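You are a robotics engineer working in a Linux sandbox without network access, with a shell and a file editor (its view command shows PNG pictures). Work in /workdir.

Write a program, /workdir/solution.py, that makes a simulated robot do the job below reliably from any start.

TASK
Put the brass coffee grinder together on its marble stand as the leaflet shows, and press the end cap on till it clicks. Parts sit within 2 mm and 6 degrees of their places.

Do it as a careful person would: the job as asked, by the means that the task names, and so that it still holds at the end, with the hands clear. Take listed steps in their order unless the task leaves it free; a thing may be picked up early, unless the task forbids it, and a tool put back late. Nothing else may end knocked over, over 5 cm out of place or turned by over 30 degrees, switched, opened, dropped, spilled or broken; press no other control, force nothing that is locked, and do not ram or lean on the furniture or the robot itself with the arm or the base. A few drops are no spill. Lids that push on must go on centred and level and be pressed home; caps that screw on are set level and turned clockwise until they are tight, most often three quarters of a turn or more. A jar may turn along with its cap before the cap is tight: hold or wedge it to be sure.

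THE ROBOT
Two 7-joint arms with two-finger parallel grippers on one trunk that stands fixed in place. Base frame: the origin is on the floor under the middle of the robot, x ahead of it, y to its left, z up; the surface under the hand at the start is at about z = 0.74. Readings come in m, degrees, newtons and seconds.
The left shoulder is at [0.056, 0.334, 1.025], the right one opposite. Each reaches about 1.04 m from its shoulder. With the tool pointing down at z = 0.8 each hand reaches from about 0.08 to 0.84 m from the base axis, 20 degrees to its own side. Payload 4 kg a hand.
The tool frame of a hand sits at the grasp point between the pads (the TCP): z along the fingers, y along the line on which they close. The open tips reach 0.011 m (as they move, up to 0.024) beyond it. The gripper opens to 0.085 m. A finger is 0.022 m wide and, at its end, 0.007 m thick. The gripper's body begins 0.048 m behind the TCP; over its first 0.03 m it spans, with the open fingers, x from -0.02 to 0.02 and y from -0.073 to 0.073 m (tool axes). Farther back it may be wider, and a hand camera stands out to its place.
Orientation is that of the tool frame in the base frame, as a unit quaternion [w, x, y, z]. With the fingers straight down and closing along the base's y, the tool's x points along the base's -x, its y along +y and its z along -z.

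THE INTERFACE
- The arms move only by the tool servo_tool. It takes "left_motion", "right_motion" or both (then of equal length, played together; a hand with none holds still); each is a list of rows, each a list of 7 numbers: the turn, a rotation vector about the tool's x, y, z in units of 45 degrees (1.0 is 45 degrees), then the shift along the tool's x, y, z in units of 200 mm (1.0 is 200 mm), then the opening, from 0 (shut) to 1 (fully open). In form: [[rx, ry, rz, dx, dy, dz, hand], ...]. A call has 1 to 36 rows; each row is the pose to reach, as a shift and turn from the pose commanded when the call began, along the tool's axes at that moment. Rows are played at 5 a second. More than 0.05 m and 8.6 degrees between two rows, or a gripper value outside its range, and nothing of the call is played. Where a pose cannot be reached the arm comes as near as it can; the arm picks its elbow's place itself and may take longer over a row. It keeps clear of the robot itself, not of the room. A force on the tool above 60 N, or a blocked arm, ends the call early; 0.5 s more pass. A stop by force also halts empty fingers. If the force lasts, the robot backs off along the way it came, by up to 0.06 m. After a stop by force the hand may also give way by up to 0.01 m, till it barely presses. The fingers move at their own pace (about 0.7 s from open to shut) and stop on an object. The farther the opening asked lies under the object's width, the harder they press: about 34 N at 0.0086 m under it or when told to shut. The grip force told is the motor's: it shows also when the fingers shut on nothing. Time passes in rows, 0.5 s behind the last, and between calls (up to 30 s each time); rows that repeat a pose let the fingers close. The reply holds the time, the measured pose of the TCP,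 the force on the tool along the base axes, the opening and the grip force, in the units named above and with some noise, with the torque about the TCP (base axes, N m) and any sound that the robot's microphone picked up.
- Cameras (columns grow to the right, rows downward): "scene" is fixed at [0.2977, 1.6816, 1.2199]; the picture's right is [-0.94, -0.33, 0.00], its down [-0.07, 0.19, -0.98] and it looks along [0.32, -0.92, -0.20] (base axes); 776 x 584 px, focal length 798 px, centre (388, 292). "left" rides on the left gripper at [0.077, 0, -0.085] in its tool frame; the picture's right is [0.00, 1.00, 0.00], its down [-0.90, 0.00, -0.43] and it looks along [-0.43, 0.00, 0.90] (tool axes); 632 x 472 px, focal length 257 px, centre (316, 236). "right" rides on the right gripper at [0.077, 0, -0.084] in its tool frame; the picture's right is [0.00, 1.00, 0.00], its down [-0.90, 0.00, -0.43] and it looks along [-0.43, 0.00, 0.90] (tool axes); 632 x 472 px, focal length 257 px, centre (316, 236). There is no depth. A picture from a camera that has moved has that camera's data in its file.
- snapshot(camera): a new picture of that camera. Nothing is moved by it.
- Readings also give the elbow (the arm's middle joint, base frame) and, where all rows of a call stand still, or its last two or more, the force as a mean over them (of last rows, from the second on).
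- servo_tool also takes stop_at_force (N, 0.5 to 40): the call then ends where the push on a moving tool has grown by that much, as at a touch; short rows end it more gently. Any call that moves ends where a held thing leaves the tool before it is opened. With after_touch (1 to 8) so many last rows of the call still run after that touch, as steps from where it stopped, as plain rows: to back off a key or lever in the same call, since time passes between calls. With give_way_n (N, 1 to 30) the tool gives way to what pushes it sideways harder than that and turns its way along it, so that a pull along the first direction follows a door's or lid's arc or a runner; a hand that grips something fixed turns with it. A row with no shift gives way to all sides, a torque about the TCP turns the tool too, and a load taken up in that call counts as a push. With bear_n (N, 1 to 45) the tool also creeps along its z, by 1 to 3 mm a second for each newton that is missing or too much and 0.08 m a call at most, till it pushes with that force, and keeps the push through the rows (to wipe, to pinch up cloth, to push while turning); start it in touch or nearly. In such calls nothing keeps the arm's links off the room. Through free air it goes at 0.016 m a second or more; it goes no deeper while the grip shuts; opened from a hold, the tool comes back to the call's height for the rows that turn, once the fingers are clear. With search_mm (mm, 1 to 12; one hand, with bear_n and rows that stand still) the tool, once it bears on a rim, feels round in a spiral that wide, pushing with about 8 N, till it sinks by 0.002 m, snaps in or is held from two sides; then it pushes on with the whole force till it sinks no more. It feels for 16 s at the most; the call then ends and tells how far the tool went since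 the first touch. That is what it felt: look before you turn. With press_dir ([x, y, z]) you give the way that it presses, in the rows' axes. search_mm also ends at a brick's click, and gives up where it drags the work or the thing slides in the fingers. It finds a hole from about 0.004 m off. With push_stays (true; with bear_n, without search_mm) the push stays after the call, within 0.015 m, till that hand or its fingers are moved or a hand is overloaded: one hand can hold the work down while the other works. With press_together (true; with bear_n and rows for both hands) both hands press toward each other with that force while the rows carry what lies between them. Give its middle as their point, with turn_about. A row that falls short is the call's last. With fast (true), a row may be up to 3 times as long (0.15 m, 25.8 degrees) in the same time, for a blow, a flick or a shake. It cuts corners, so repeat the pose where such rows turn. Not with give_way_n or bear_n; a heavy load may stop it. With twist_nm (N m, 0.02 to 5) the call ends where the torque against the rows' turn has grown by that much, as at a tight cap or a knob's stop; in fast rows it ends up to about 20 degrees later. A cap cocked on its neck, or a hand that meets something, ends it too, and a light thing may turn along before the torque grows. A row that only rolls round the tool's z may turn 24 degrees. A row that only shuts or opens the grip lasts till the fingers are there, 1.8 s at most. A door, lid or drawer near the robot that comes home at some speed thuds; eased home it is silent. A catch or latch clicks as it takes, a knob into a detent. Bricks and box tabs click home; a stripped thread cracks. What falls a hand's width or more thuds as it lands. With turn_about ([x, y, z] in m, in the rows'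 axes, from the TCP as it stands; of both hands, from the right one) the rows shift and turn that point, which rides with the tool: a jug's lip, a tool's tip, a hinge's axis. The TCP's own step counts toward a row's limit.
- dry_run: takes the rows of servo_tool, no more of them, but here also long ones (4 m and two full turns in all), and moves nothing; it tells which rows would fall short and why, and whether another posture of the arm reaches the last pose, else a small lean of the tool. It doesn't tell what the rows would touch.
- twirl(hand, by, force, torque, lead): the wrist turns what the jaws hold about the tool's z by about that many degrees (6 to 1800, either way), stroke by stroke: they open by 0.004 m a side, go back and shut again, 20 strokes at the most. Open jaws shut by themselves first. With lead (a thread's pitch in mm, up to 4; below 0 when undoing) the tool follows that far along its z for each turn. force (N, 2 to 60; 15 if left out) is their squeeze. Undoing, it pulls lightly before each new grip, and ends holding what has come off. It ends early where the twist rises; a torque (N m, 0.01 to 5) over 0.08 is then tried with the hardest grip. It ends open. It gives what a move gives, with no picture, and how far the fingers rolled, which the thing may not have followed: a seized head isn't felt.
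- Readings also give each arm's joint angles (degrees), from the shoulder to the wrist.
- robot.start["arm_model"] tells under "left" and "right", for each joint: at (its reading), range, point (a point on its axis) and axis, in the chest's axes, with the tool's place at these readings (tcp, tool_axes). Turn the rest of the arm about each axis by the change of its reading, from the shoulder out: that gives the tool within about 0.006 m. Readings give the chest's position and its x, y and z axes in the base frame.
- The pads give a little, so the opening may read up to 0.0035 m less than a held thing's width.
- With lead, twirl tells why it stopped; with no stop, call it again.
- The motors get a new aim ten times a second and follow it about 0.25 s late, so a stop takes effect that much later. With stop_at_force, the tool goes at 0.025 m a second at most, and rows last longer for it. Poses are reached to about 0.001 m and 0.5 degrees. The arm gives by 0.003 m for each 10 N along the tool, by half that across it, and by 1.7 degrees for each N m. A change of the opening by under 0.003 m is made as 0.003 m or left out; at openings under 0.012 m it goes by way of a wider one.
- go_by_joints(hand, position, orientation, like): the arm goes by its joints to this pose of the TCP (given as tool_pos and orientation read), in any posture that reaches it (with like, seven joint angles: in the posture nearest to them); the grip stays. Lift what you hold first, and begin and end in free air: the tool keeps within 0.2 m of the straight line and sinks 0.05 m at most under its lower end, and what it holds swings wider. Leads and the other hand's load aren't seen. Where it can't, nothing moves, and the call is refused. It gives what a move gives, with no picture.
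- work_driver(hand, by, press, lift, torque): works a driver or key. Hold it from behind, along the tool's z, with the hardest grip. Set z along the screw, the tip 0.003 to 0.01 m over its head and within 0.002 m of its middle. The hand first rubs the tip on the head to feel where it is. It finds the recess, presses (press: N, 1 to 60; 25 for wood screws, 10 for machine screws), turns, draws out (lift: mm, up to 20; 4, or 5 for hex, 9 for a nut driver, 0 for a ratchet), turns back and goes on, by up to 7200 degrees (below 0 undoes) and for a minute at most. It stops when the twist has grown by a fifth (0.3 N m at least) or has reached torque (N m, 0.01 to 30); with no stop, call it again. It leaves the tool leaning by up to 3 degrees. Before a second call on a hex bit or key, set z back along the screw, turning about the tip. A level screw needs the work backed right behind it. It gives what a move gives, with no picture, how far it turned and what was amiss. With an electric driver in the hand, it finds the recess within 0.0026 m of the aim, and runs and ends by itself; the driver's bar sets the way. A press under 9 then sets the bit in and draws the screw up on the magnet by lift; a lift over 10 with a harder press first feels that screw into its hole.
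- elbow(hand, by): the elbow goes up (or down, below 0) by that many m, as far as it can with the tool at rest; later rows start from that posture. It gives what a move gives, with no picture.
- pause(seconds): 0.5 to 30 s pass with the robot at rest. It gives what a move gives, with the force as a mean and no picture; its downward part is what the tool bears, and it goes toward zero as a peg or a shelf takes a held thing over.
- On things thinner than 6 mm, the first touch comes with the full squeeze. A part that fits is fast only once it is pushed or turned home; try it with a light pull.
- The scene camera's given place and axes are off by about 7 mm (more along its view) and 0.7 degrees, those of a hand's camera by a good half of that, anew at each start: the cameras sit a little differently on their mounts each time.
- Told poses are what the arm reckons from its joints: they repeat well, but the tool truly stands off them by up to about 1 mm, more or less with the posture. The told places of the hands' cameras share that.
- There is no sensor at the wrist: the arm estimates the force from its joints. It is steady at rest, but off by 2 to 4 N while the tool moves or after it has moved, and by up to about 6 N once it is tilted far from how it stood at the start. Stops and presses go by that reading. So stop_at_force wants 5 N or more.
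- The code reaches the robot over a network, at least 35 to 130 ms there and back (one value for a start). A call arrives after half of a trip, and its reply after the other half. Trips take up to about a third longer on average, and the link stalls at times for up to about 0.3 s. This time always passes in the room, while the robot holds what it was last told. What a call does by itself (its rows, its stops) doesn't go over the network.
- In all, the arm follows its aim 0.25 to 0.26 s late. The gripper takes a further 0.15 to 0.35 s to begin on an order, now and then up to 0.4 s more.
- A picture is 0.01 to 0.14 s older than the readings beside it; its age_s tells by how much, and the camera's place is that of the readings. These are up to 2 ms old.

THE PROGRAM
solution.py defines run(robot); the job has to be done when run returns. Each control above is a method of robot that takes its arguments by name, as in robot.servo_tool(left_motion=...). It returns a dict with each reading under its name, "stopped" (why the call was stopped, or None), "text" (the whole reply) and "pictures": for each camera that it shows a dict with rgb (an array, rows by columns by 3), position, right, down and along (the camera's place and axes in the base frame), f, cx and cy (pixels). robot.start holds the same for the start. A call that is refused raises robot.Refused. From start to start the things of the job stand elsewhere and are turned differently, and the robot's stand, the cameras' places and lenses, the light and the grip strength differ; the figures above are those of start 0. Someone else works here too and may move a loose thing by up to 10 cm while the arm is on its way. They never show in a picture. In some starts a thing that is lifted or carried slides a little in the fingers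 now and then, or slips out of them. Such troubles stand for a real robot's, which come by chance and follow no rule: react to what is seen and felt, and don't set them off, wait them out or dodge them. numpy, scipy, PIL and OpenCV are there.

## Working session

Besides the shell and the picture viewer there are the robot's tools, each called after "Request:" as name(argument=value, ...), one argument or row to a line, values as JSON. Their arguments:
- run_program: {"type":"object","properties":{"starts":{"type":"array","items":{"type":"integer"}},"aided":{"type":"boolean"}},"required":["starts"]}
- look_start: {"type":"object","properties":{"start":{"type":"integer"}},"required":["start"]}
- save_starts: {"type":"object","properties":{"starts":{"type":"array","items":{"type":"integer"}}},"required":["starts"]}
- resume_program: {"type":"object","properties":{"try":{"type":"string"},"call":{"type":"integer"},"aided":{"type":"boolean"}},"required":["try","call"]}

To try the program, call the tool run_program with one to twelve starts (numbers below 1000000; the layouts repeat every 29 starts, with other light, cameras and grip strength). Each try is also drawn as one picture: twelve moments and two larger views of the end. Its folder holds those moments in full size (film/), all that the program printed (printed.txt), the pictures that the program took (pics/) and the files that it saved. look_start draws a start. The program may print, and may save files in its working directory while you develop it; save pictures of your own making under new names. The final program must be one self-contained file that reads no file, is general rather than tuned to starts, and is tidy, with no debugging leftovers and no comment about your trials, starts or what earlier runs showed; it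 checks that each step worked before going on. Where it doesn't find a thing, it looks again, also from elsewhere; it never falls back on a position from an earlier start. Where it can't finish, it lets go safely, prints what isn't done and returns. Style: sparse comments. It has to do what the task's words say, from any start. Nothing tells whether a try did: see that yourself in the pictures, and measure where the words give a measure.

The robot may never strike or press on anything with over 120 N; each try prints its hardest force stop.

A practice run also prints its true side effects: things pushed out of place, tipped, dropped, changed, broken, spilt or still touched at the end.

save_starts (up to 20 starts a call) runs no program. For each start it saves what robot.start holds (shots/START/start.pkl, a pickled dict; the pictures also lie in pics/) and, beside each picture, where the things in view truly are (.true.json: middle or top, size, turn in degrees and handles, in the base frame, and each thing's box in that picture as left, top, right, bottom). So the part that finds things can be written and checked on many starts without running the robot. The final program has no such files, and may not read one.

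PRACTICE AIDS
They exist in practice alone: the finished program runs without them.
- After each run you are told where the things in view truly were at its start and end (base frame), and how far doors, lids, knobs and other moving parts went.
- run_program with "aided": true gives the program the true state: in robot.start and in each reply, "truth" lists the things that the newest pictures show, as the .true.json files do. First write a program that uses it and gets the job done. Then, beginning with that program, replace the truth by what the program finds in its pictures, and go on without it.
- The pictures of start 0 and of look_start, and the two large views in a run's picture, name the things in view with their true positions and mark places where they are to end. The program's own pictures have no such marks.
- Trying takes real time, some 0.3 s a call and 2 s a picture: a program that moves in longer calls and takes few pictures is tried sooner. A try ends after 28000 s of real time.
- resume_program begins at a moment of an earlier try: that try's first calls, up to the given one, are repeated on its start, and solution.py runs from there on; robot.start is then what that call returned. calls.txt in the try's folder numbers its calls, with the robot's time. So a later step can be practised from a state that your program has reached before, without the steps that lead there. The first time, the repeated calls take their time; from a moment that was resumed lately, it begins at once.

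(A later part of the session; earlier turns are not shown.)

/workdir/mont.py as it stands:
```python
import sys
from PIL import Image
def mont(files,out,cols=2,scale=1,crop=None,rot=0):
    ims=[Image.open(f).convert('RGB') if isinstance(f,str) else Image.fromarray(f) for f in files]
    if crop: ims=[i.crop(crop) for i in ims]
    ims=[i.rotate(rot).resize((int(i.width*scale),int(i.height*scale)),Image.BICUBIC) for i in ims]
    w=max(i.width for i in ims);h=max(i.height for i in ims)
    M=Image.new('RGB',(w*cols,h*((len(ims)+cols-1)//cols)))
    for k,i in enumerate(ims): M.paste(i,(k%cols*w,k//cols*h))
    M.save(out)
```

View /tmp/a.png

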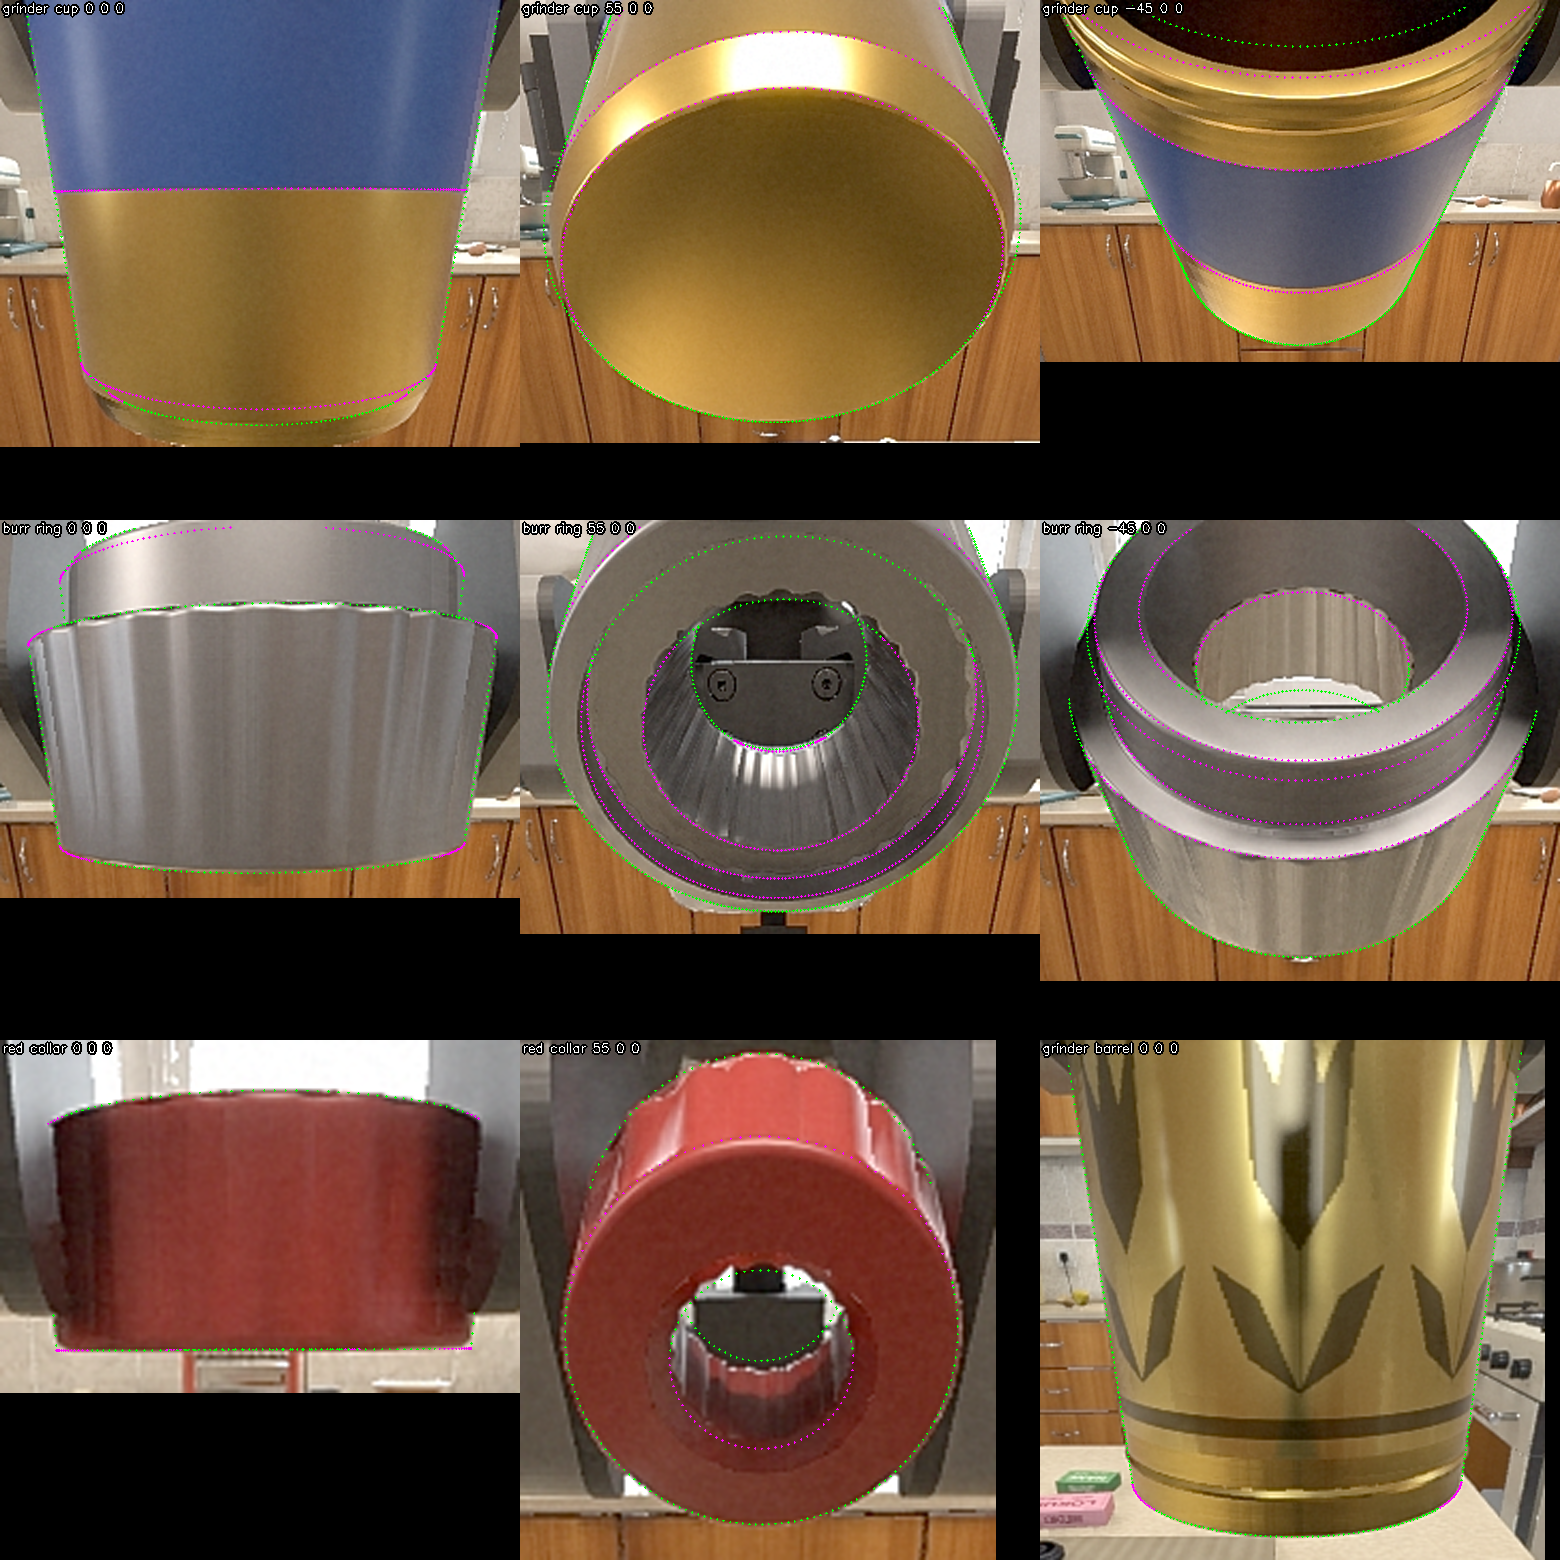

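View /tmp/b.png

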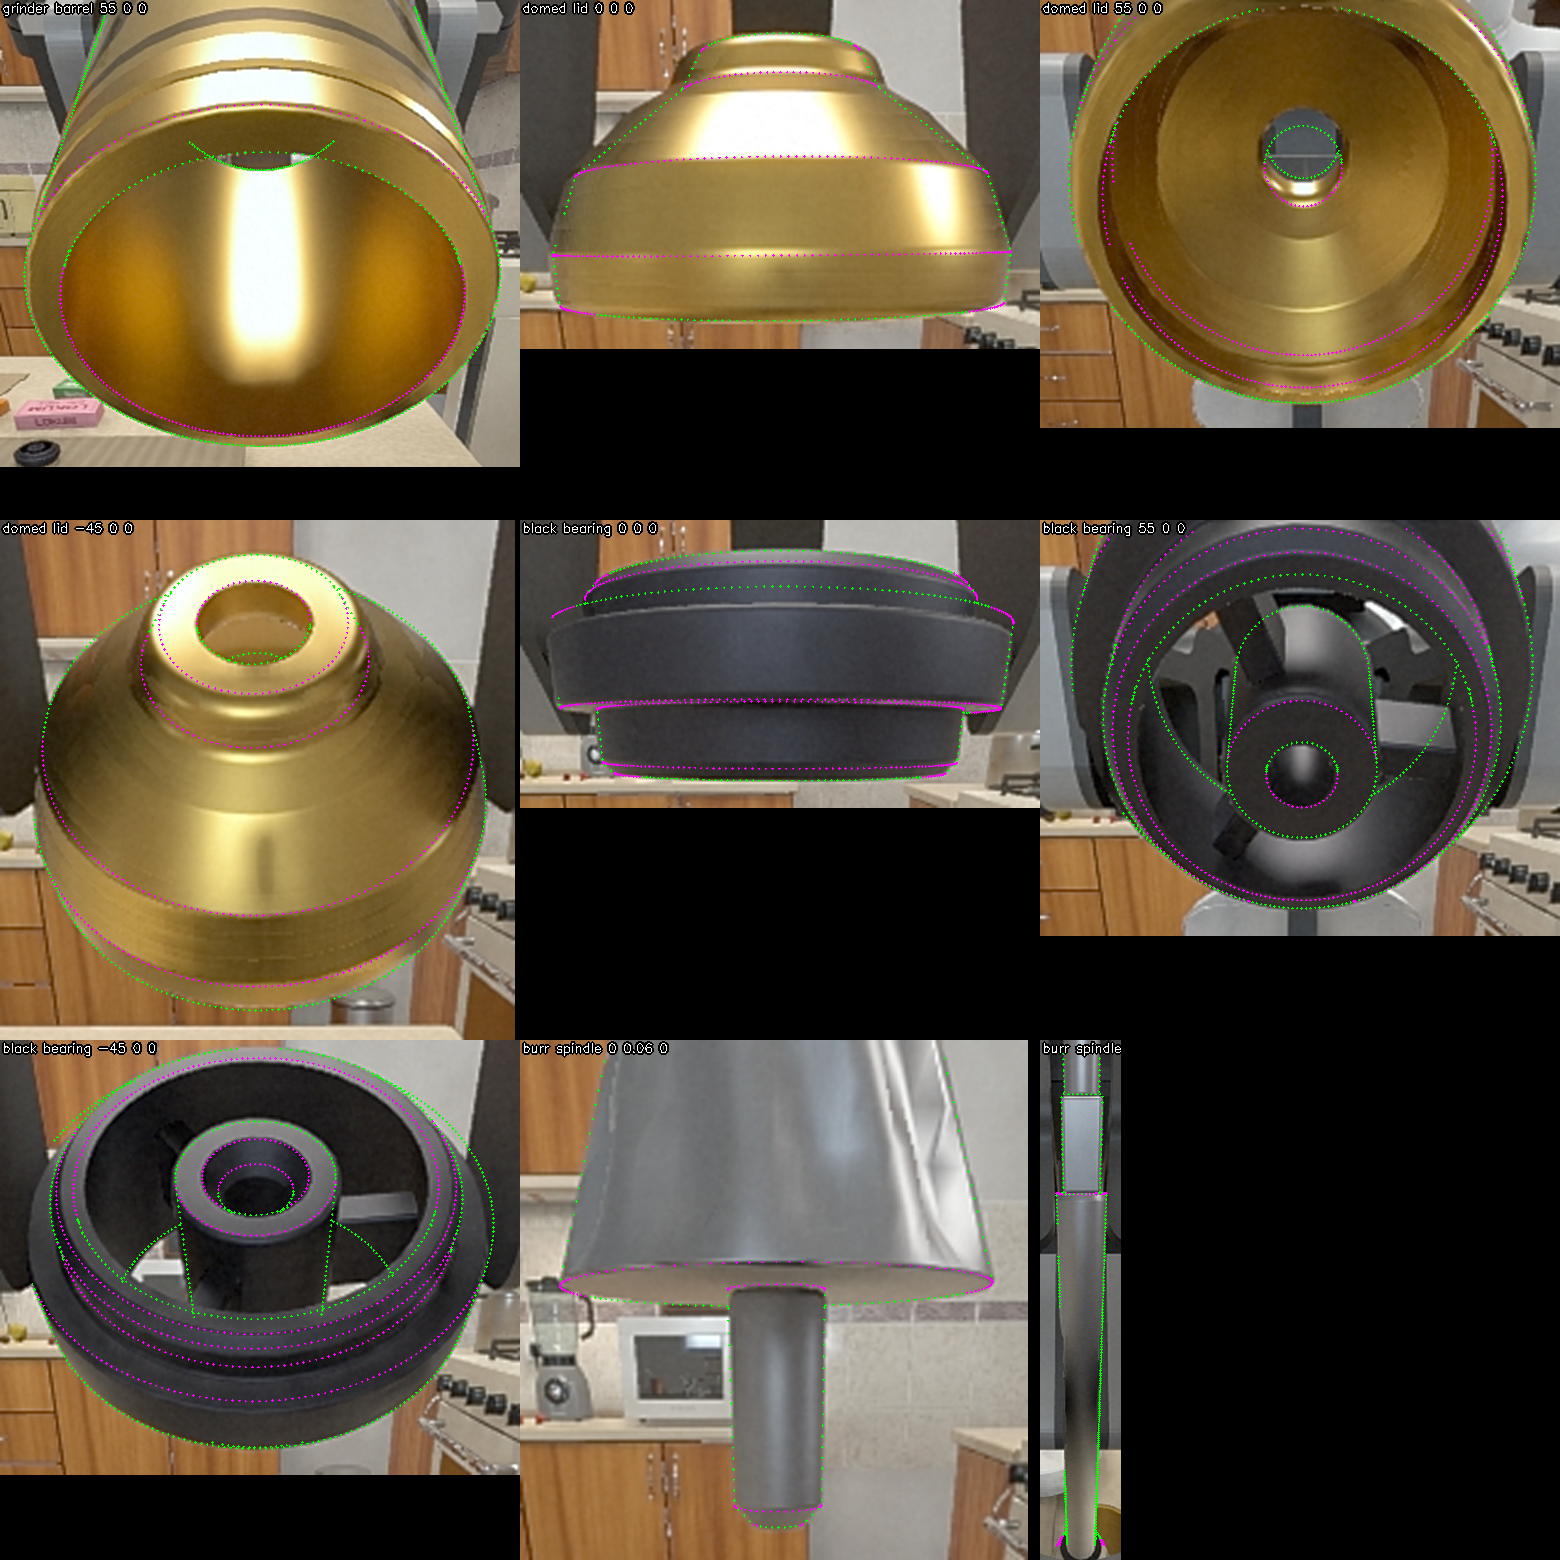

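```bash
cd /workdir; ls -la . src runs; cat dev.py; cat src/a_geom.py src/b_view.py
```

```text
.:
total 112
drwxr-xr-x  7 agent agent 4096 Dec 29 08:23 .
drwxr-xr-x 22 root  root  4096 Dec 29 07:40 ..
-rw-r--r--  1 agent agent 2797 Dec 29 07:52 base.py
-rw-r--r--  1 agent agent 1653 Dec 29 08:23 dev.py
-rw-r--r--  1 agent agent  611 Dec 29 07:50 ex1.py
-rw-r--r--  1 agent agent 1504 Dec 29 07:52 ex2.py
-rw-r--r--  1 agent agent 3084 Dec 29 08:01 ex3.py
-rw-r--r--  1 agent agent 4560 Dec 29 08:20 grip.pkl
-rw-r--r--  1 agent agent 2954 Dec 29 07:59 kin.py
-rw-r--r--  1 agent agent 4419 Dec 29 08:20 learn_grip.py
-rw-r--r--  1 agent agent 1176 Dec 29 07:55 meas.py
-rw-r--r--  1 agent agent  529 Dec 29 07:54 mont.py
drwxr-xr-x  2 agent agent 4096 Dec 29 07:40 pics
drwxr-xr-x  8 agent agent 4096 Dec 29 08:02 runs
drwxr-xr-x 42 agent agent 4096 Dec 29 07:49 shots
-rw-r--r--  1 agent agent 8835 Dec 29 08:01 solution.py
drwxr-xr-x  2 agent agent 4096 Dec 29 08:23 src
drwxr-xr-x  3 agent agent 4096 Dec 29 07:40 start0
-rw-r--r--  1 agent agent  528 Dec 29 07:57 t1.py
-rw-r--r--  1 agent agent 1436 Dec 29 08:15 t2.py
-rw-r--r--  1 agent agent  413 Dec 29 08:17 t3.py
-rw-r--r--  1 agent agent  734 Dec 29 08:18 t4.py
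-rw-r--r--  1 agent agent  932 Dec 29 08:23 t5.py
-rw-r--r--  1 agent agent  854 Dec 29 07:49 tab.py

runs:
total 32
drwxr-xr-x 8 agent agent 4096 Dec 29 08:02 .
drwxr-xr-x 7 agent agent 4096 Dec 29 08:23 ..
drwxr-xr-x 3 agent agent 4096 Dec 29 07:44 002_start1
drwxr-xr-x 4 agent agent 4096 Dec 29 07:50 004_start1
drwxr-xr-x 4 agent agent 4096 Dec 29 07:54 005_start1
drwxr-xr-x 4 agent agent 4096 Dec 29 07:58 006_start1
drwxr-xr-x 4 agent agent 4096 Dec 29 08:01 007_start1
drwxr-xr-x 4 agent agent 4096 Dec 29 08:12 008_start1

src:
total 36
drwxr-xr-x 2 agent agent 4096 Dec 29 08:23 .
drwxr-xr-x 7 agent agent 4096 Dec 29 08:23 ..
-rw-r--r-- 1 agent agent 2294 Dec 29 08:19 a_geom.py
-rw-r--r-- 1 agent agent 3646 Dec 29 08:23 b_view.py
-rw-r--r-- 1 agent agent 6642 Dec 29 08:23 c_shapes.py
-rw-r--r-- 1 agent agent 3570 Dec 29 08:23 d_parts.py
-rw-r--r-- 1 agent agent 5731 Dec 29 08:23 e_fit.py
import pickle,glob,json,time,sys
for f in sorted(glob.glob('/workdir/src/[a-f]_*.py')): exec(compile(open(f).read(),f,'exec'))
from mont import mont
np.set_printoptions(precision=2,suppress=True,linewidth=170)
def start(s): return pickle.load(open(f'/workdir/shots/{s}/start.pkl','rb'))
def quatR(q): return Rotation.from_quat([q[1],q[2],q[3],q[0]]).as_matrix()
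def campose(c): 
    return Pose(c['position'],Rotation.from_matrix(np.array([c['right'],c['down'],c['along']]).T).as_matrix())
NAMES=dict(zip(['marble stand','grinder cup','black bearing','burr spindle','burr ring','grinder barrel','copper bearing','domed lid','red collar','grinder crank','end cap'],ORDER))
def overlay(view,items,scale=4,pad=12,others=(),gamma=0.7,size=None,box=None):
    P=[visible_outline(view,s,p,[o for o in others if o[0] is not s],2.0) for s,p in items]
    uv=np.vstack([view.project(p[0]) for p in P]); w=np.hstack([p[2] for p in P])
    if len(uv)==0: return np.zeros((10,10,3),np.uint8)
    lo=np.maximum(0,uv.min(0)-pad).astype(int); hi=np.minimum(view.rgb.shape[1::-1],uv.max(0)+pad).astype(int)
    if box is not None: lo,hi=np.array(box[:2]),np.array(box[2:])
    if size: scale=size/max(hi-lo)
    im=cv2.resize((255*(view.rgb[lo[1]:hi[1],lo[0]:hi[0]]/255)**gamma).astype(np.uint8),None,fx=scale,fy=scale,interpolation=cv2.INTER_CUBIC)
    for u,ww in zip(uv,w): cv2.circle(im,tuple(np.round(((u-lo+0.5)*scale-0.5)*16).astype(int)),12,(0,255,0) if ww>0.6 else (255,0,255),-1,cv2.LINE_8,4)
    return im
def label(im,t):
    im=np.ascontiguousarray(im); cv2.putText(im,t,(2,12),0,0.42,(0,0,0),3); cv2.putText(im,t,(2,12),0,0.42,(255,255,255),1); return im
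"""Assembles the brass coffee grinder on its marble stand.

Each hand camera is calibrated on its own fingers. Parts are found by colour and measured by
fitting their outlines; one hand sets a part while both cameras compare it with its seat.
"""
import itertools

import cv2
import numpy as np
from scipy.spatial.transform import Rotation

MM = 0.001
EX, EY, EZ = np.eye(3)
TOOL_DOWN = np.diag([-1.0, 1.0, -1.0])


class Trouble(Exception):
    """A step did not work."""


def unit(v):
    return v / (np.linalg.norm(v, axis=-1, keepdims=True) + 1e-12)


def turn(rotvec):
    return Rotation.from_rotvec(rotvec).as_matrix()


def rotvec(R):
    return Rotation.from_matrix(R).as_rotvec()


def spin(axis, degrees):
    return turn(np.multiply.outer(np.radians(degrees), axis))


def angle(a, b):
    return float(np.degrees(np.arccos(np.clip(unit(a) @ unit(b), -1, 1))))


def swing(a, b):
    """The shortest turn that takes direction a to direction b."""
    axis = np.cross(a, b)
    return spin(unit(axis) if np.linalg.norm(axis) > 1e-9 else EX, angle(a, b))


def bearing(v):
    return float(np.degrees(np.arctan2(v[1], v[0])))


def wrap(degrees, period=360):
    return (degrees + period / 2) % period - period / 2


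def flat(v):
    return v * [1, 1, 0]


def toward(heading):
    return spin(EZ, heading) @ EX


def leaning(heading, lean):
    """Tool axes with the fingers leaning out toward the heading, the camera behind them."""
    return spin(EZ, heading) @ spin(EY, -lean) @ TOOL_DOWN


class Pose:
    def __init__(self, p=(0, 0, 0), R=np.eye(3)):
        self.p, self.R = np.array(p, float), np.array(R, float)

    def __matmul__(self, other):
        return Pose(self.to_world(other.p), self.R @ other.R)

    def __add__(self, shift):
        return Pose(self.p + shift, self.R)

    def inverse(self):
        return Pose(-self.p @ self.R, self.R.T)

    def to_world(self, points):
        return points @ self.R.T + self.p

    def to_local(self, points):
        return (points - self.p) @ self.R

    def blend(self, other, t):
        return Pose(self.p + t * (other.p - self.p), self.R @ turn(t * rotvec(self.R.T @ other.R)))

    @property
    def axis(self):
        return self.R[:, 2]

    @property
    def tilt(self):
        return angle(self.axis, EZ)


# Pictures and outline fitting

class View:
    """A picture with its camera's pose and whatever of the hands hides things in it."""

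    def __init__(self, picture, camera, hands=()):
        self.rgb = np.ascontiguousarray(picture["rgb"][..., :3])
        self.f = picture["f"]
        self.centre = np.array([picture["cx"], picture["cy"]]) - 0.5
        self.camera, self.hands = camera, list(hands)
        self.smooth = cv2.GaussianBlur(self.rgb.astype(np.float32), (0, 0), 0.6)
        self.fields = {0: self.edge_field()}

    def edge_field(self):
        """Edge direction as a doubled angle, of length one on a clear edge."""
        mix = np.array([[0.35, 0.4, 0.25], [1.2, -1.2, 0], [0.4, 0.6, -1.0]], np.float32)
        level = cv2.GaussianBlur(self.smooth, (0, 0), 4) + 12
        gx = cv2.Scharr(self.smooth, -1, 1, 0, scale=1 / 32) / level @ mix.T
        gy = cv2.Scharr(self.smooth, -1, 0, 1, scale=1 / 32) / level @ mix.T
        xx, yy, xy = (gx * gx).sum(2), (gy * gy).sum(2), (gx * gy).sum(2)
        nearby = cv2.GaussianBlur(cv2.dilate(xx + yy, np.ones((3, 3))), (0, 0), 1.0)
        return np.dstack([xx - yy, 2 * xy]) / (nearby + 0.04 ** 2)[..., None]

    def field(self, blur):
        if blur not in self.fields:
            self.fields[blur] = cv2.GaussianBlur(self.fields[0], (0, 0), blur)
        return self.fields[blur]

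    def project(self, points):
        d = self.camera.to_local(points)
        return d[..., :2] / np.maximum(d[..., 2:], 1e-3) * self.f + self.centre

    def rays(self, uv):
        d = (np.asarray(uv, float) - self.centre) / self.f
        return unit(np.concatenate([d, np.ones_like(d[..., :1])], -1) @ self.camera.R.T)

    def on_level(self, uv, z):
        d = self.rays(uv)
        return self.camera.p + d * ((z - self.camera.p[2]) / np.minimum(d[..., 2:], -1e-3))

    def frames(self, uv, margin=3):
        return ((uv > margin) & (uv < np.array(self.rgb.shape[1::-1]) - margin)).all(-1)

    def edge_strength(self, uv, normals, blur=0):
        e = sample(self.field(blur), uv)
        nx, ny = normals[..., 0], normals[..., 1]
        return e[..., 0] * (nx * nx - ny * ny) + e[..., 1] * (2 * nx * ny)

    def nearest_edges(self, uv, normals, reach):
        """For each point, the offset along its normal to a like edge, and that edge's strength."""
        steps = np.arange(-reach - 0.5, reach + 0.75, 0.5)
        s = self.edge_strength(uv[:, None] + steps[:, None] * normals[:, None], normals[:, None])
        mid = s[:, 1:-1]
        peaks = np.where((mid >= s[:, :-2]) & (mid >= s[:, 2:]), mid, 0)
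        k = (peaks * np.exp(-(steps[1:-1] / reach) ** 2)).argmax(1)
        i = np.arange(len(uv))
        before, after = s[i, k], s[i, k + 2]
        vertex = 0.25 * (before - after) / np.minimum(before + after - 2 * mid[i, k], -1e-6)
        return steps[k + 1] + np.clip(vertex, -0.25, 0.25), np.clip(peaks[i, k], 0, 1)


def sample(image, uv):
    grid = np.ascontiguousarray(uv.reshape(-1, uv.shape[-2], 2), np.float32)
    out = cv2.remap(image, grid, None, cv2.INTER_LINEAR)
    return out.reshape(uv.shape[:-1] + image.shape[2:])


def normals_of(uv, uv_ahead):
    return unit(uv_ahead - uv)[..., ::-1] * [1, -1]


def robust_step(J, offsets, weights, scale, pull):
    """One least-squares step in units of the prior's spread; pull is the way back to the prior."""
    step = np.zeros(J.shape[1])
    for k in (2.0, 1.4, 1.0):
        w = weights / (1 + ((offsets - J @ step) / (k * scale)) ** 2)
        w = w / (4 * scale) ** 2
        H = (J.T * w) @ J + np.eye(len(step))
        step = np.linalg.solve(H, (J.T * w) @ offsets + pull)
    return step
```

```bash
cd /workdir; cat src/c_shapes.py src/d_parts.py src/e_fit.py
```

```text
# Shapes, given in mm

class Lathe:
    """A solid of revolution; its (radius, height) profile runs anticlockwise."""
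    CELL = 0.2 * MM

    def __init__(self, profile, painted=(), at=(0, 0, 0)):
        self.profile, self.at = np.array(profile, float) * MM, np.array(at, float) * MM
        self.painted = np.array(painted, float).reshape(-1, 2) * MM
        self.sides = np.roll(self.profile, -1, 0) - self.profile
        self.faces = unit(self.sides)[:, ::-1] * [1, -1]
        radius, (low, high) = self.profile[:, 0].max(), (self.profile[:, 1].min(), self.profile[:, 1].max())
        self.centre = self.at + [0, 0, (low + high) / 2]
        self.half = np.array([radius, radius, (high - low) / 2])
        self.section = np.zeros((int(high / self.CELL) + 4, int(radius / self.CELL) + 3), np.uint8)
        cv2.fillPoly(self.section, [np.round(self.profile / self.CELL + [0, 1]).astype(np.int32)], 1)
        self.section = cv2.erode(self.section, np.ones((3, 3)))

    def contains(self, points):
        d = (points - self.at) / self.CELL
        row = np.clip(d[..., 2] + 1.5, 0, self.section.shape[0] - 1).astype(int)
        column = np.minimum(np.hypot(d[..., 0], d[..., 1]) + 0.5, self.section.shape[1] - 1).astype(int)
        return self.section[row, column] > 0

    def outline(self, eye, spacing):
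        """Points, tangents and weights of the rims and flanks that may show from the eye."""
        eye = eye - self.at
        reach, azimuth = np.hypot(*eye[:2]) + 1e-9, np.arctan2(eye[1], eye[0])
        rims = [(v, self.faces[i - 1], self.faces[i]) for i, v in enumerate(self.profile) if v[0] > 0]
        rims += [(v, EX[:2], EX[:2]) for v in self.painted]
        out = []
        for (r, z), a, b in rims:
            phi = np.linspace(0, 2 * np.pi, 2 * int(np.pi * r / spacing + 5), endpoint=False)
            ahead, above = reach * np.cos(phi) - r, eye[2] - z
            front_a, front_b = a[0] * ahead + a[1] * above > 0, b[0] * ahead + b[1] * above > 0
            crease = 0.6 if a @ b > 0.999 else 0.5 * np.sqrt(min(1, 1 - a @ b))
            weight = np.where(front_a & front_b, crease, 1.0 * (front_a != front_b))
            c, s = np.cos(phi + azimuth), np.sin(phi + azimuth)
            out.append(np.c_[r * c, r * s, z + 0 * c, -s, c, 0 * c, weight])
        for (r, z), side, face in zip(self.profile, self.sides, self.faces):
            count = int(np.hypot(*side) / spacing + 0.5)
            cosine = (r - face[1] * (eye[2] - z) / face[0]) / reach if abs(face[0]) > 0.05 else 2
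            if count and abs(cosine) < 1 and r + side[0] / 2 > 0:
                t = (np.arange(count)[:, None] + 0.5) / count
                for phi in azimuth + np.arccos(cosine) * np.array([-1, 1]):
                    plane = np.array([[np.cos(phi), np.sin(phi), 0], EZ])
                    out.append(np.c_[([r, z] + t * side) @ plane, np.tile(unit(side) @ plane, (count, 1)), 1 + 0 * t])
        out = np.vstack(out)
        out[:, :3] += self.at
        return out

    def skin(self, spacing):
        """Surface points with their normals."""
        out = []
        for start, side, face in zip(self.profile, self.sides, self.faces):
            count = max(1, int(np.hypot(*side) / spacing + 0.5))
            for r, z in start + (np.arange(count)[:, None] + 0.5) / count * side:
                if r > 0:
                    phi = np.linspace(0, 2 * np.pi, int(2 * np.pi * r / spacing + 2), endpoint=False) + z * 500
                    c, s = np.cos(phi), np.sin(phi)
                    out.append(np.c_[r * c, r * s, z + 0 * c, face[0] * c, face[0] * s, face[1] + 0 * c])
        return np.vstack(out) + np.r_[self.at, 0, 0, 0]


class Block:
    def __init__(self, low, high):
        low, high = np.array(low, float) * MM, np.array(high, float) * MM
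        self.centre, self.half = (low + high) / 2, np.abs(high - low) / 2

    def contains(self, points):
        return (np.abs(points - self.centre) < self.half - 0.2 * MM).all(-1)

    def outline(self, eye, spacing):
        out = []
        for k, sa, sb in itertools.product(range(3), (-1, 1), (-1, 1)):
            along, a, b = np.eye(3)[k], np.eye(3)[k - 1] * sa, np.eye(3)[k - 2] * sb
            middle = self.centre + (a + b) * self.half
            fronts = int((eye - middle) @ a > 0) + int((eye - middle) @ b > 0)
            count = max(1, int(2 * self.half[k] / spacing))
            t = (2 * np.arange(count)[:, None] + 1) / count - 1
            out.append(np.c_[middle + t * along * self.half, np.tile(along, (count, 1)), (0, 1, 0.5)[fronts] + 0 * t])
        return np.vstack(out)

    def skin(self, spacing):
        out = []
        for k, sign in itertools.product(range(3), (-1, 1)):
            counts = np.maximum(1, (2 * self.half / spacing + 0.5).astype(int))
            axes = [[sign] if i == k else (2 * np.arange(n) + 1) / n - 1 for i, n in enumerate(counts)]
            points = self.centre + np.array(list(itertools.product(*axes))) * self.half
            out.append(np.c_[points, np.tile(sign * np.eye(3)[k], (len(points), 1))])
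        return np.vstack(out)


def box_span(origin, directions, centre, half):
    """Where rays enter and leave a box, in lengths of their directions."""
    inverse = 1 / np.where(np.abs(directions) < 1e-9, 1e-9, directions)
    a, b = (centre - half - origin) * inverse, (centre + half - origin) * inverse
    return np.minimum(a, b).max(-1), np.maximum(a, b).min(-1)


class Shape:
    """A part in its own frame: z up its axis, the origin at its foot."""

    def __init__(self, name, *solids):
        self.name, self.solids = name, solids
        self.radius = solids[0].half[0]
        self.height = max(s.centre[2] + s.half[2] for s in solids)
        self.middle = np.array([0, 0, self.height / 2])
        self.hull = np.vstack([s.skin(min(5 * MM, self.radius / 3)) for s in solids])[:, :3]

    def hides(self, points, eye):
        hidden = np.zeros(len(points), bool)
        rays = unit(eye - points)
        for solid in self.solids:
            enter, leave = box_span(points, rays, solid.centre, solid.half)
            enter = np.maximum(enter, 0.4 * MM)
            met = np.flatnonzero((leave > enter) & ~hidden)
            if len(met):
                t = enter[met, None] + (leave - enter)[met, None] * np.linspace(0, 1, 40) ** 1.5
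                hidden[met] = solid.contains(points[met, None] + t[..., None] * rays[met, None]).any(1)
        return hidden

    def outline(self, eye, spacing):
        out = np.vstack([s.outline(eye, spacing) for s in self.solids])
        out = out[out[:, 6] > 0.1]
        return out[~self.hides(out[:, :3], eye)]


def bearing_solids(bore):
    rim = Lathe([(17, 0), (18.4, 0), (19.4, 1), (19.4, 6), (23, 6), (23, 13), (19.4, 13), (19.4, 15.2),
                 (18.6, 16), (17, 16)])
    return rim, Lathe([(bore, 0), (7.5, 0), (7.5, 16), (bore + 1.4, 16), (bore, 14.6)])


STAND = Shape("marble stand", Lathe(
    [(0, 0), (62, 0), (62, 30), (25.6, 30), (23.6, 28), (23.6, 15), (0, 15)]))
CUP = Shape("cup", Lathe(
    [(0, 0), (21, 0), (23, 2.5), (23, 50), (20, 50), (20, 3), (0, 3)], painted=[(23, 21), (23, 42)]))
BLACK = Shape("black bearing", *bearing_solids(3.6))
SPINDLE = Shape("spindle", Lathe(
    [(0, 0), (1.8, 0), (3, 1.2), (3, 14), (13, 14), (6, 34), (4, 35), (4, 126), (2.5, 126), (2.5, 147),
     (1.5, 148), (0, 148)]), Block((-2.8, -2.8, 126), (2.8, 2.8, 138.5)))
RING = Shape("burr ring", Lathe(
    [(20, 0), (23, 0), (23, 18), (19.4, 18), (19.4, 23), (18.4, 24), (14.5, 24), (10.5, 18), (14.5, 3.5),
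     (20, 3.5)]))
BARREL = Shape("barrel", Lathe([(20, 0), (23, 0), (23, 62), (20, 62)]))
COPPER = Shape("copper bearing", *bearing_solids(4.6))
LID = Shape("lid", Lathe(
    [(20, 0), (23, 0), (23, 4.5), (20, 11), (9.5, 18), (7.5, 21), (4.5, 21), (4.5, 15), (20, 6)]))
COLLAR = Shape("red collar", Lathe([(4.5, 0), (9.5, 0), (9.5, 8), (4.5, 8)]))
CRANK = Shape("crank", Lathe([(3.5, 0), (9, 0), (9, 10), (3.5, 10)]), Block((7, -5, 0), (72, 5, 3)),
              Lathe([(0, 3), (6, 3), (8, 10), (8, 24), (4, 29), (0, 29)], at=(65, 0, 0)))
CAP = Shape("end cap", Lathe([(2.6, 0), (8, 0), (8, 12), (4, 18), (0, 18), (0, 10), (2.6, 10)]))
ORDER = [STAND, CUP, BLACK, SPINDLE, RING, BARREL, COPPER, LID, COLLAR, CRANK, CAP]
BOARD = Shape("board", Block((-165, -415, 0), (165, 415, 12)))
HOLDER = Shape("holder", Lathe([(3.5, 0), (14, 0), (14, 15), (3.5, 15)]))

# Straight edges of one open finger and the palm, in the tool frame
FINGER_EDGES = np.array([
    [[-11, 42.5, 7.5], [-11, 42.5, -25.5]], [[6.6, 42.5, 11], [-4.6, 42.5, 11]],
    [[9.47, 42.83, 9.25], [9.72, 49.45, 9.03]], [[11, 48.75, 5.8], [11, 48.88, -25.2]],
    [[11, 43.7, 6.3], [11, 43.7, -25.3]], [[11, 44.7, -26.45], [11, 48.9, -26.5]],
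    [[16.66, 28.71, -49.53], [17.2, 19.45, -60.34]], [[17.05, 37.7, -57.06], [16.96, 30.33, -65.72]],
    [[10.11, 8.02, -48.29], [10.19, 14.97, -48.32]], [[10.3, 0.6, -50.29], [10.13, 5.81, -48.84]],
    [[11.84, 73.19, -42.65], [11.91, 71.8, -53.08]]]) * MM
MOUNT = Pose([0.0768, 0, -0.0845], spin(EY, -25.46) @ spin(EZ, 90))
FULL_OPEN = 0.085


def fingertip(width):
    """How far the pads reach beyond the TCP at this opening."""
    return np.sqrt(0.0572 ** 2 - (width / 2 - 0.005) ** 2) - 0.0322


def hand_boxes(width):
    """The hand as boxes in the tool frame (centres, half sizes); the first two are the pads."""
    y, z = width / 2 / MM, fingertip(width) / MM
    finger = [(-11, 11, y, y + 7, z - 37.5, z), (-8, 8, y + 7, y + 13, z - 38, z - 4),
              (-19.5, 19.5, y + 1, y + 16, z - 52, z - 37), (-14, 14, y + 10, y + 32, z - 60, z - 38),
              (-19.5, 19.5, 0.5 * y + 3, 0.7 * y + 42, -92, z - 52)]
    boxes = [b for x0, x1, y0, y1, z0, z1 in finger for b in ((x0, x1, y0, y1, z0, z1), (x0, x1, -y1, -y0, z0, z1))]
    boxes += [(-11, 11, -30, 30, -70, -48), (-19.5, 19.5, -40, 40, -100, -66), (-38, 38, -38, 38, -200, -100),
              (-45, 45, -45, 45, -330, -200), (-53, -30, -18, 18, -119, -83), (30, 76, -46, 46, -166, -140),
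              (30, 70, -5, 5, -124, -100), (66, 97, -12, 12, -113, -82)]
    boxes = np.array(boxes).reshape(-1, 3, 2) * MM
    return boxes.mean(2), (boxes[..., 1] - boxes[..., 0]) / 2


def calibrate(views):
    """The camera's true place on its hand, from pictures of the open fingers."""
    t = np.linspace(0, 1, 10)[:, None]
    edges = np.vstack([FINGER_EDGES, FINGER_EDGES * [1, -1, 1]])
    points = np.vstack([a + t * (b - a) for a, b in edges])
    ahead = points + np.repeat(unit(edges[:, 1] - edges[:, 0]), len(t), 0) * 1e-4
    spread = np.r_[4 * MM * np.ones(3), np.radians([0.3, 0.3, 0.3])]

    def mount(x):
        return MOUNT @ Pose(MOUNT.R.T @ (x * spread)[:3], turn((x * spread)[3:]))

    def project(x, p):
        d = mount(x).to_local(p)
        return d[..., :2] / d[..., 2:] * views[0].f + views[0].centre

    x = np.zeros(6)
    shifts = np.array(list(itertools.product(*[np.arange(-12, 12.1, 1.25)] * 2, range(-14, 15, 2)))) * MM
    normals = normals_of(project(x, points), project(x, ahead))
    uv = project(x, points[::2] - shifts[:, None])
    x[:3] = shifts[sum(v.edge_strength(uv, normals[::2], 2).mean(1) for v in views).argmax()] / spread[:3]
    for reach in (5, 3, 2, 2, 1.5, 1.5):
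        uv = project(x, points)
        normals = normals_of(uv, project(x, ahead))
        J = np.stack([((project(x + 1e-3 * e, points) - uv) * normals).sum(1) * 1e3 for e in np.eye(6)], 1)
        offsets, strength = np.hstack([v.nearest_edges(uv, normals, reach) for v in views])
        weights = strength * np.tile(views[0].frames(uv), len(views))
        x = x + robust_step(np.tile(J, (len(views), 1)), offsets, weights, reach / 5, -x)
    return mount(x), float(np.mean(weights * (np.abs(offsets) < 0.6)))


def in_sight(view, points, others=()):
    """Which points lie in the picture with no hand or other thing before them."""
    seen = view.frames(view.project(points)) & (view.camera.to_local(points)[:, 2] > 0.02)
    for tool, width in view.hands:
        eye, (centres, halves) = tool.to_local(view.camera.p), hand_boxes(width)
        own = np.linalg.norm(eye - MOUNT.p) < 0.03
        for centre, half in list(zip(centres, halves))[:12 if own else None]:
            enter, leave = box_span(eye, tool.to_local(points) - eye, centre, half + 0.3 * MM)
            seen &= ~((enter < leave) & (enter < 1) & (leave > 0))
    for shape, pose in others:
        seen[seen] = ~shape.hides(pose.to_local(points[seen]), pose.to_local(view.camera.p))
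    return seen


def visible_outline(view, shape, pose, others=(), spacing=1.5):
    """World points, picture normals and weights of a part's outline."""
    eye = pose.to_local(view.camera.p)
    out = shape.outline(eye, spacing * np.linalg.norm(eye - shape.middle) / view.f)
    points, tangents = pose.to_world(out[:, :3]), out[:, 3:6] @ pose.R.T
    seen = in_sight(view, points, others)
    points, tangents = points[seen], tangents[seen]
    uv, ahead = view.project(points), view.project(points + 1e-4 * tangents)
    length = np.linalg.norm(ahead - uv, axis=1) * np.linalg.norm(points - view.camera.p, axis=1) / (1e-4 * view.f)
    return points, normals_of(uv, ahead), out[seen, 6] * np.minimum(length, 1)


def freedom(shift, tilt, yaw=0.0, axes=np.eye(3)):
    """The motions a fit may use, one spread each: shifts (mm) and turns (degrees) along the axes."""
    spreads = np.r_[np.ones(3) * shift * MM, np.radians(np.r_[np.ones(2) * tilt, yaw])]
    return (np.kron(np.eye(2), axes.T) * spreads[:, None])[spreads > 0]


def moved(pose, twist, pivot):
    R = turn(twist[3:])
    return Pose(pivot + R @ (pose.p - pivot) + twist[:3], R @ pose.R)


def support(views, shape, pose, others=()):
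    """The share of the outline that lies on edges, for each view that shows enough of it."""
    shares = []
    for view in views:
        points, normals, weights = visible_outline(view, shape, pose, others)
        if weights.sum() > 8:
            offsets, strength = view.nearest_edges(view.project(points), normals, 1.5)
            shares.append(np.average(strength * np.exp(-(offsets / 1.2) ** 2), weights=weights))
    return shares


def fit(views, shape, pose, free, others=(), reaches=(4, 3, 2, 1.5), pivot=None):
    """Pulls a part's outline onto the edges in the views; returns its pose."""
    pivot = shape.middle if pivot is None else pivot
    x = np.zeros(len(free))
    for reach in reaches:
        centre, rows = pose.to_world(pivot), []
        for view in views:
            points, normals, weights = visible_outline(view, shape, pose, others)
            if len(points):
                uv = view.project(points)
                motion = free[:, None, :3] + np.cross(free[:, None, 3:], points - centre)
                J = ((view.project(points + 1e-3 * motion) - uv) * normals).sum(-1).T * 1e3
                offsets, strength = view.nearest_edges(uv, normals, reach)
                rows.append(np.c_[J, offsets, weights * strength])
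        if not rows:
            break
        rows = np.vstack(rows)
        step = robust_step(rows[:, :-2], rows[:, -2], rows[:, -1], reach / 3, -x)
        x, pose = x + step, moved(pose, step @ free, centre)
    return pose


def slide(views, shape, pose, shifts, others=(), blur=1.0):
    """How well the outline meets edges at each of the shifts."""
    total, weight = np.zeros(len(shifts)), 1e-6
    for view in views:
        points, normals, weights = visible_outline(view, shape, pose, others, 2.5)
        if len(points):
            total += view.edge_strength(view.project(points + shifts[:, None]), normals, blur) @ weights
            weight += weights.sum()
    return total / weight


def grid(half, step, axes=np.eye(3)):
    """Shifts within half (mm, for each axis) at the given step (mm)."""
    spans = [np.arange(-int(h / step), int(h / step) + 1) * step for h in half]
    return np.array(list(itertools.product(*spans))) * MM @ axes.T
```

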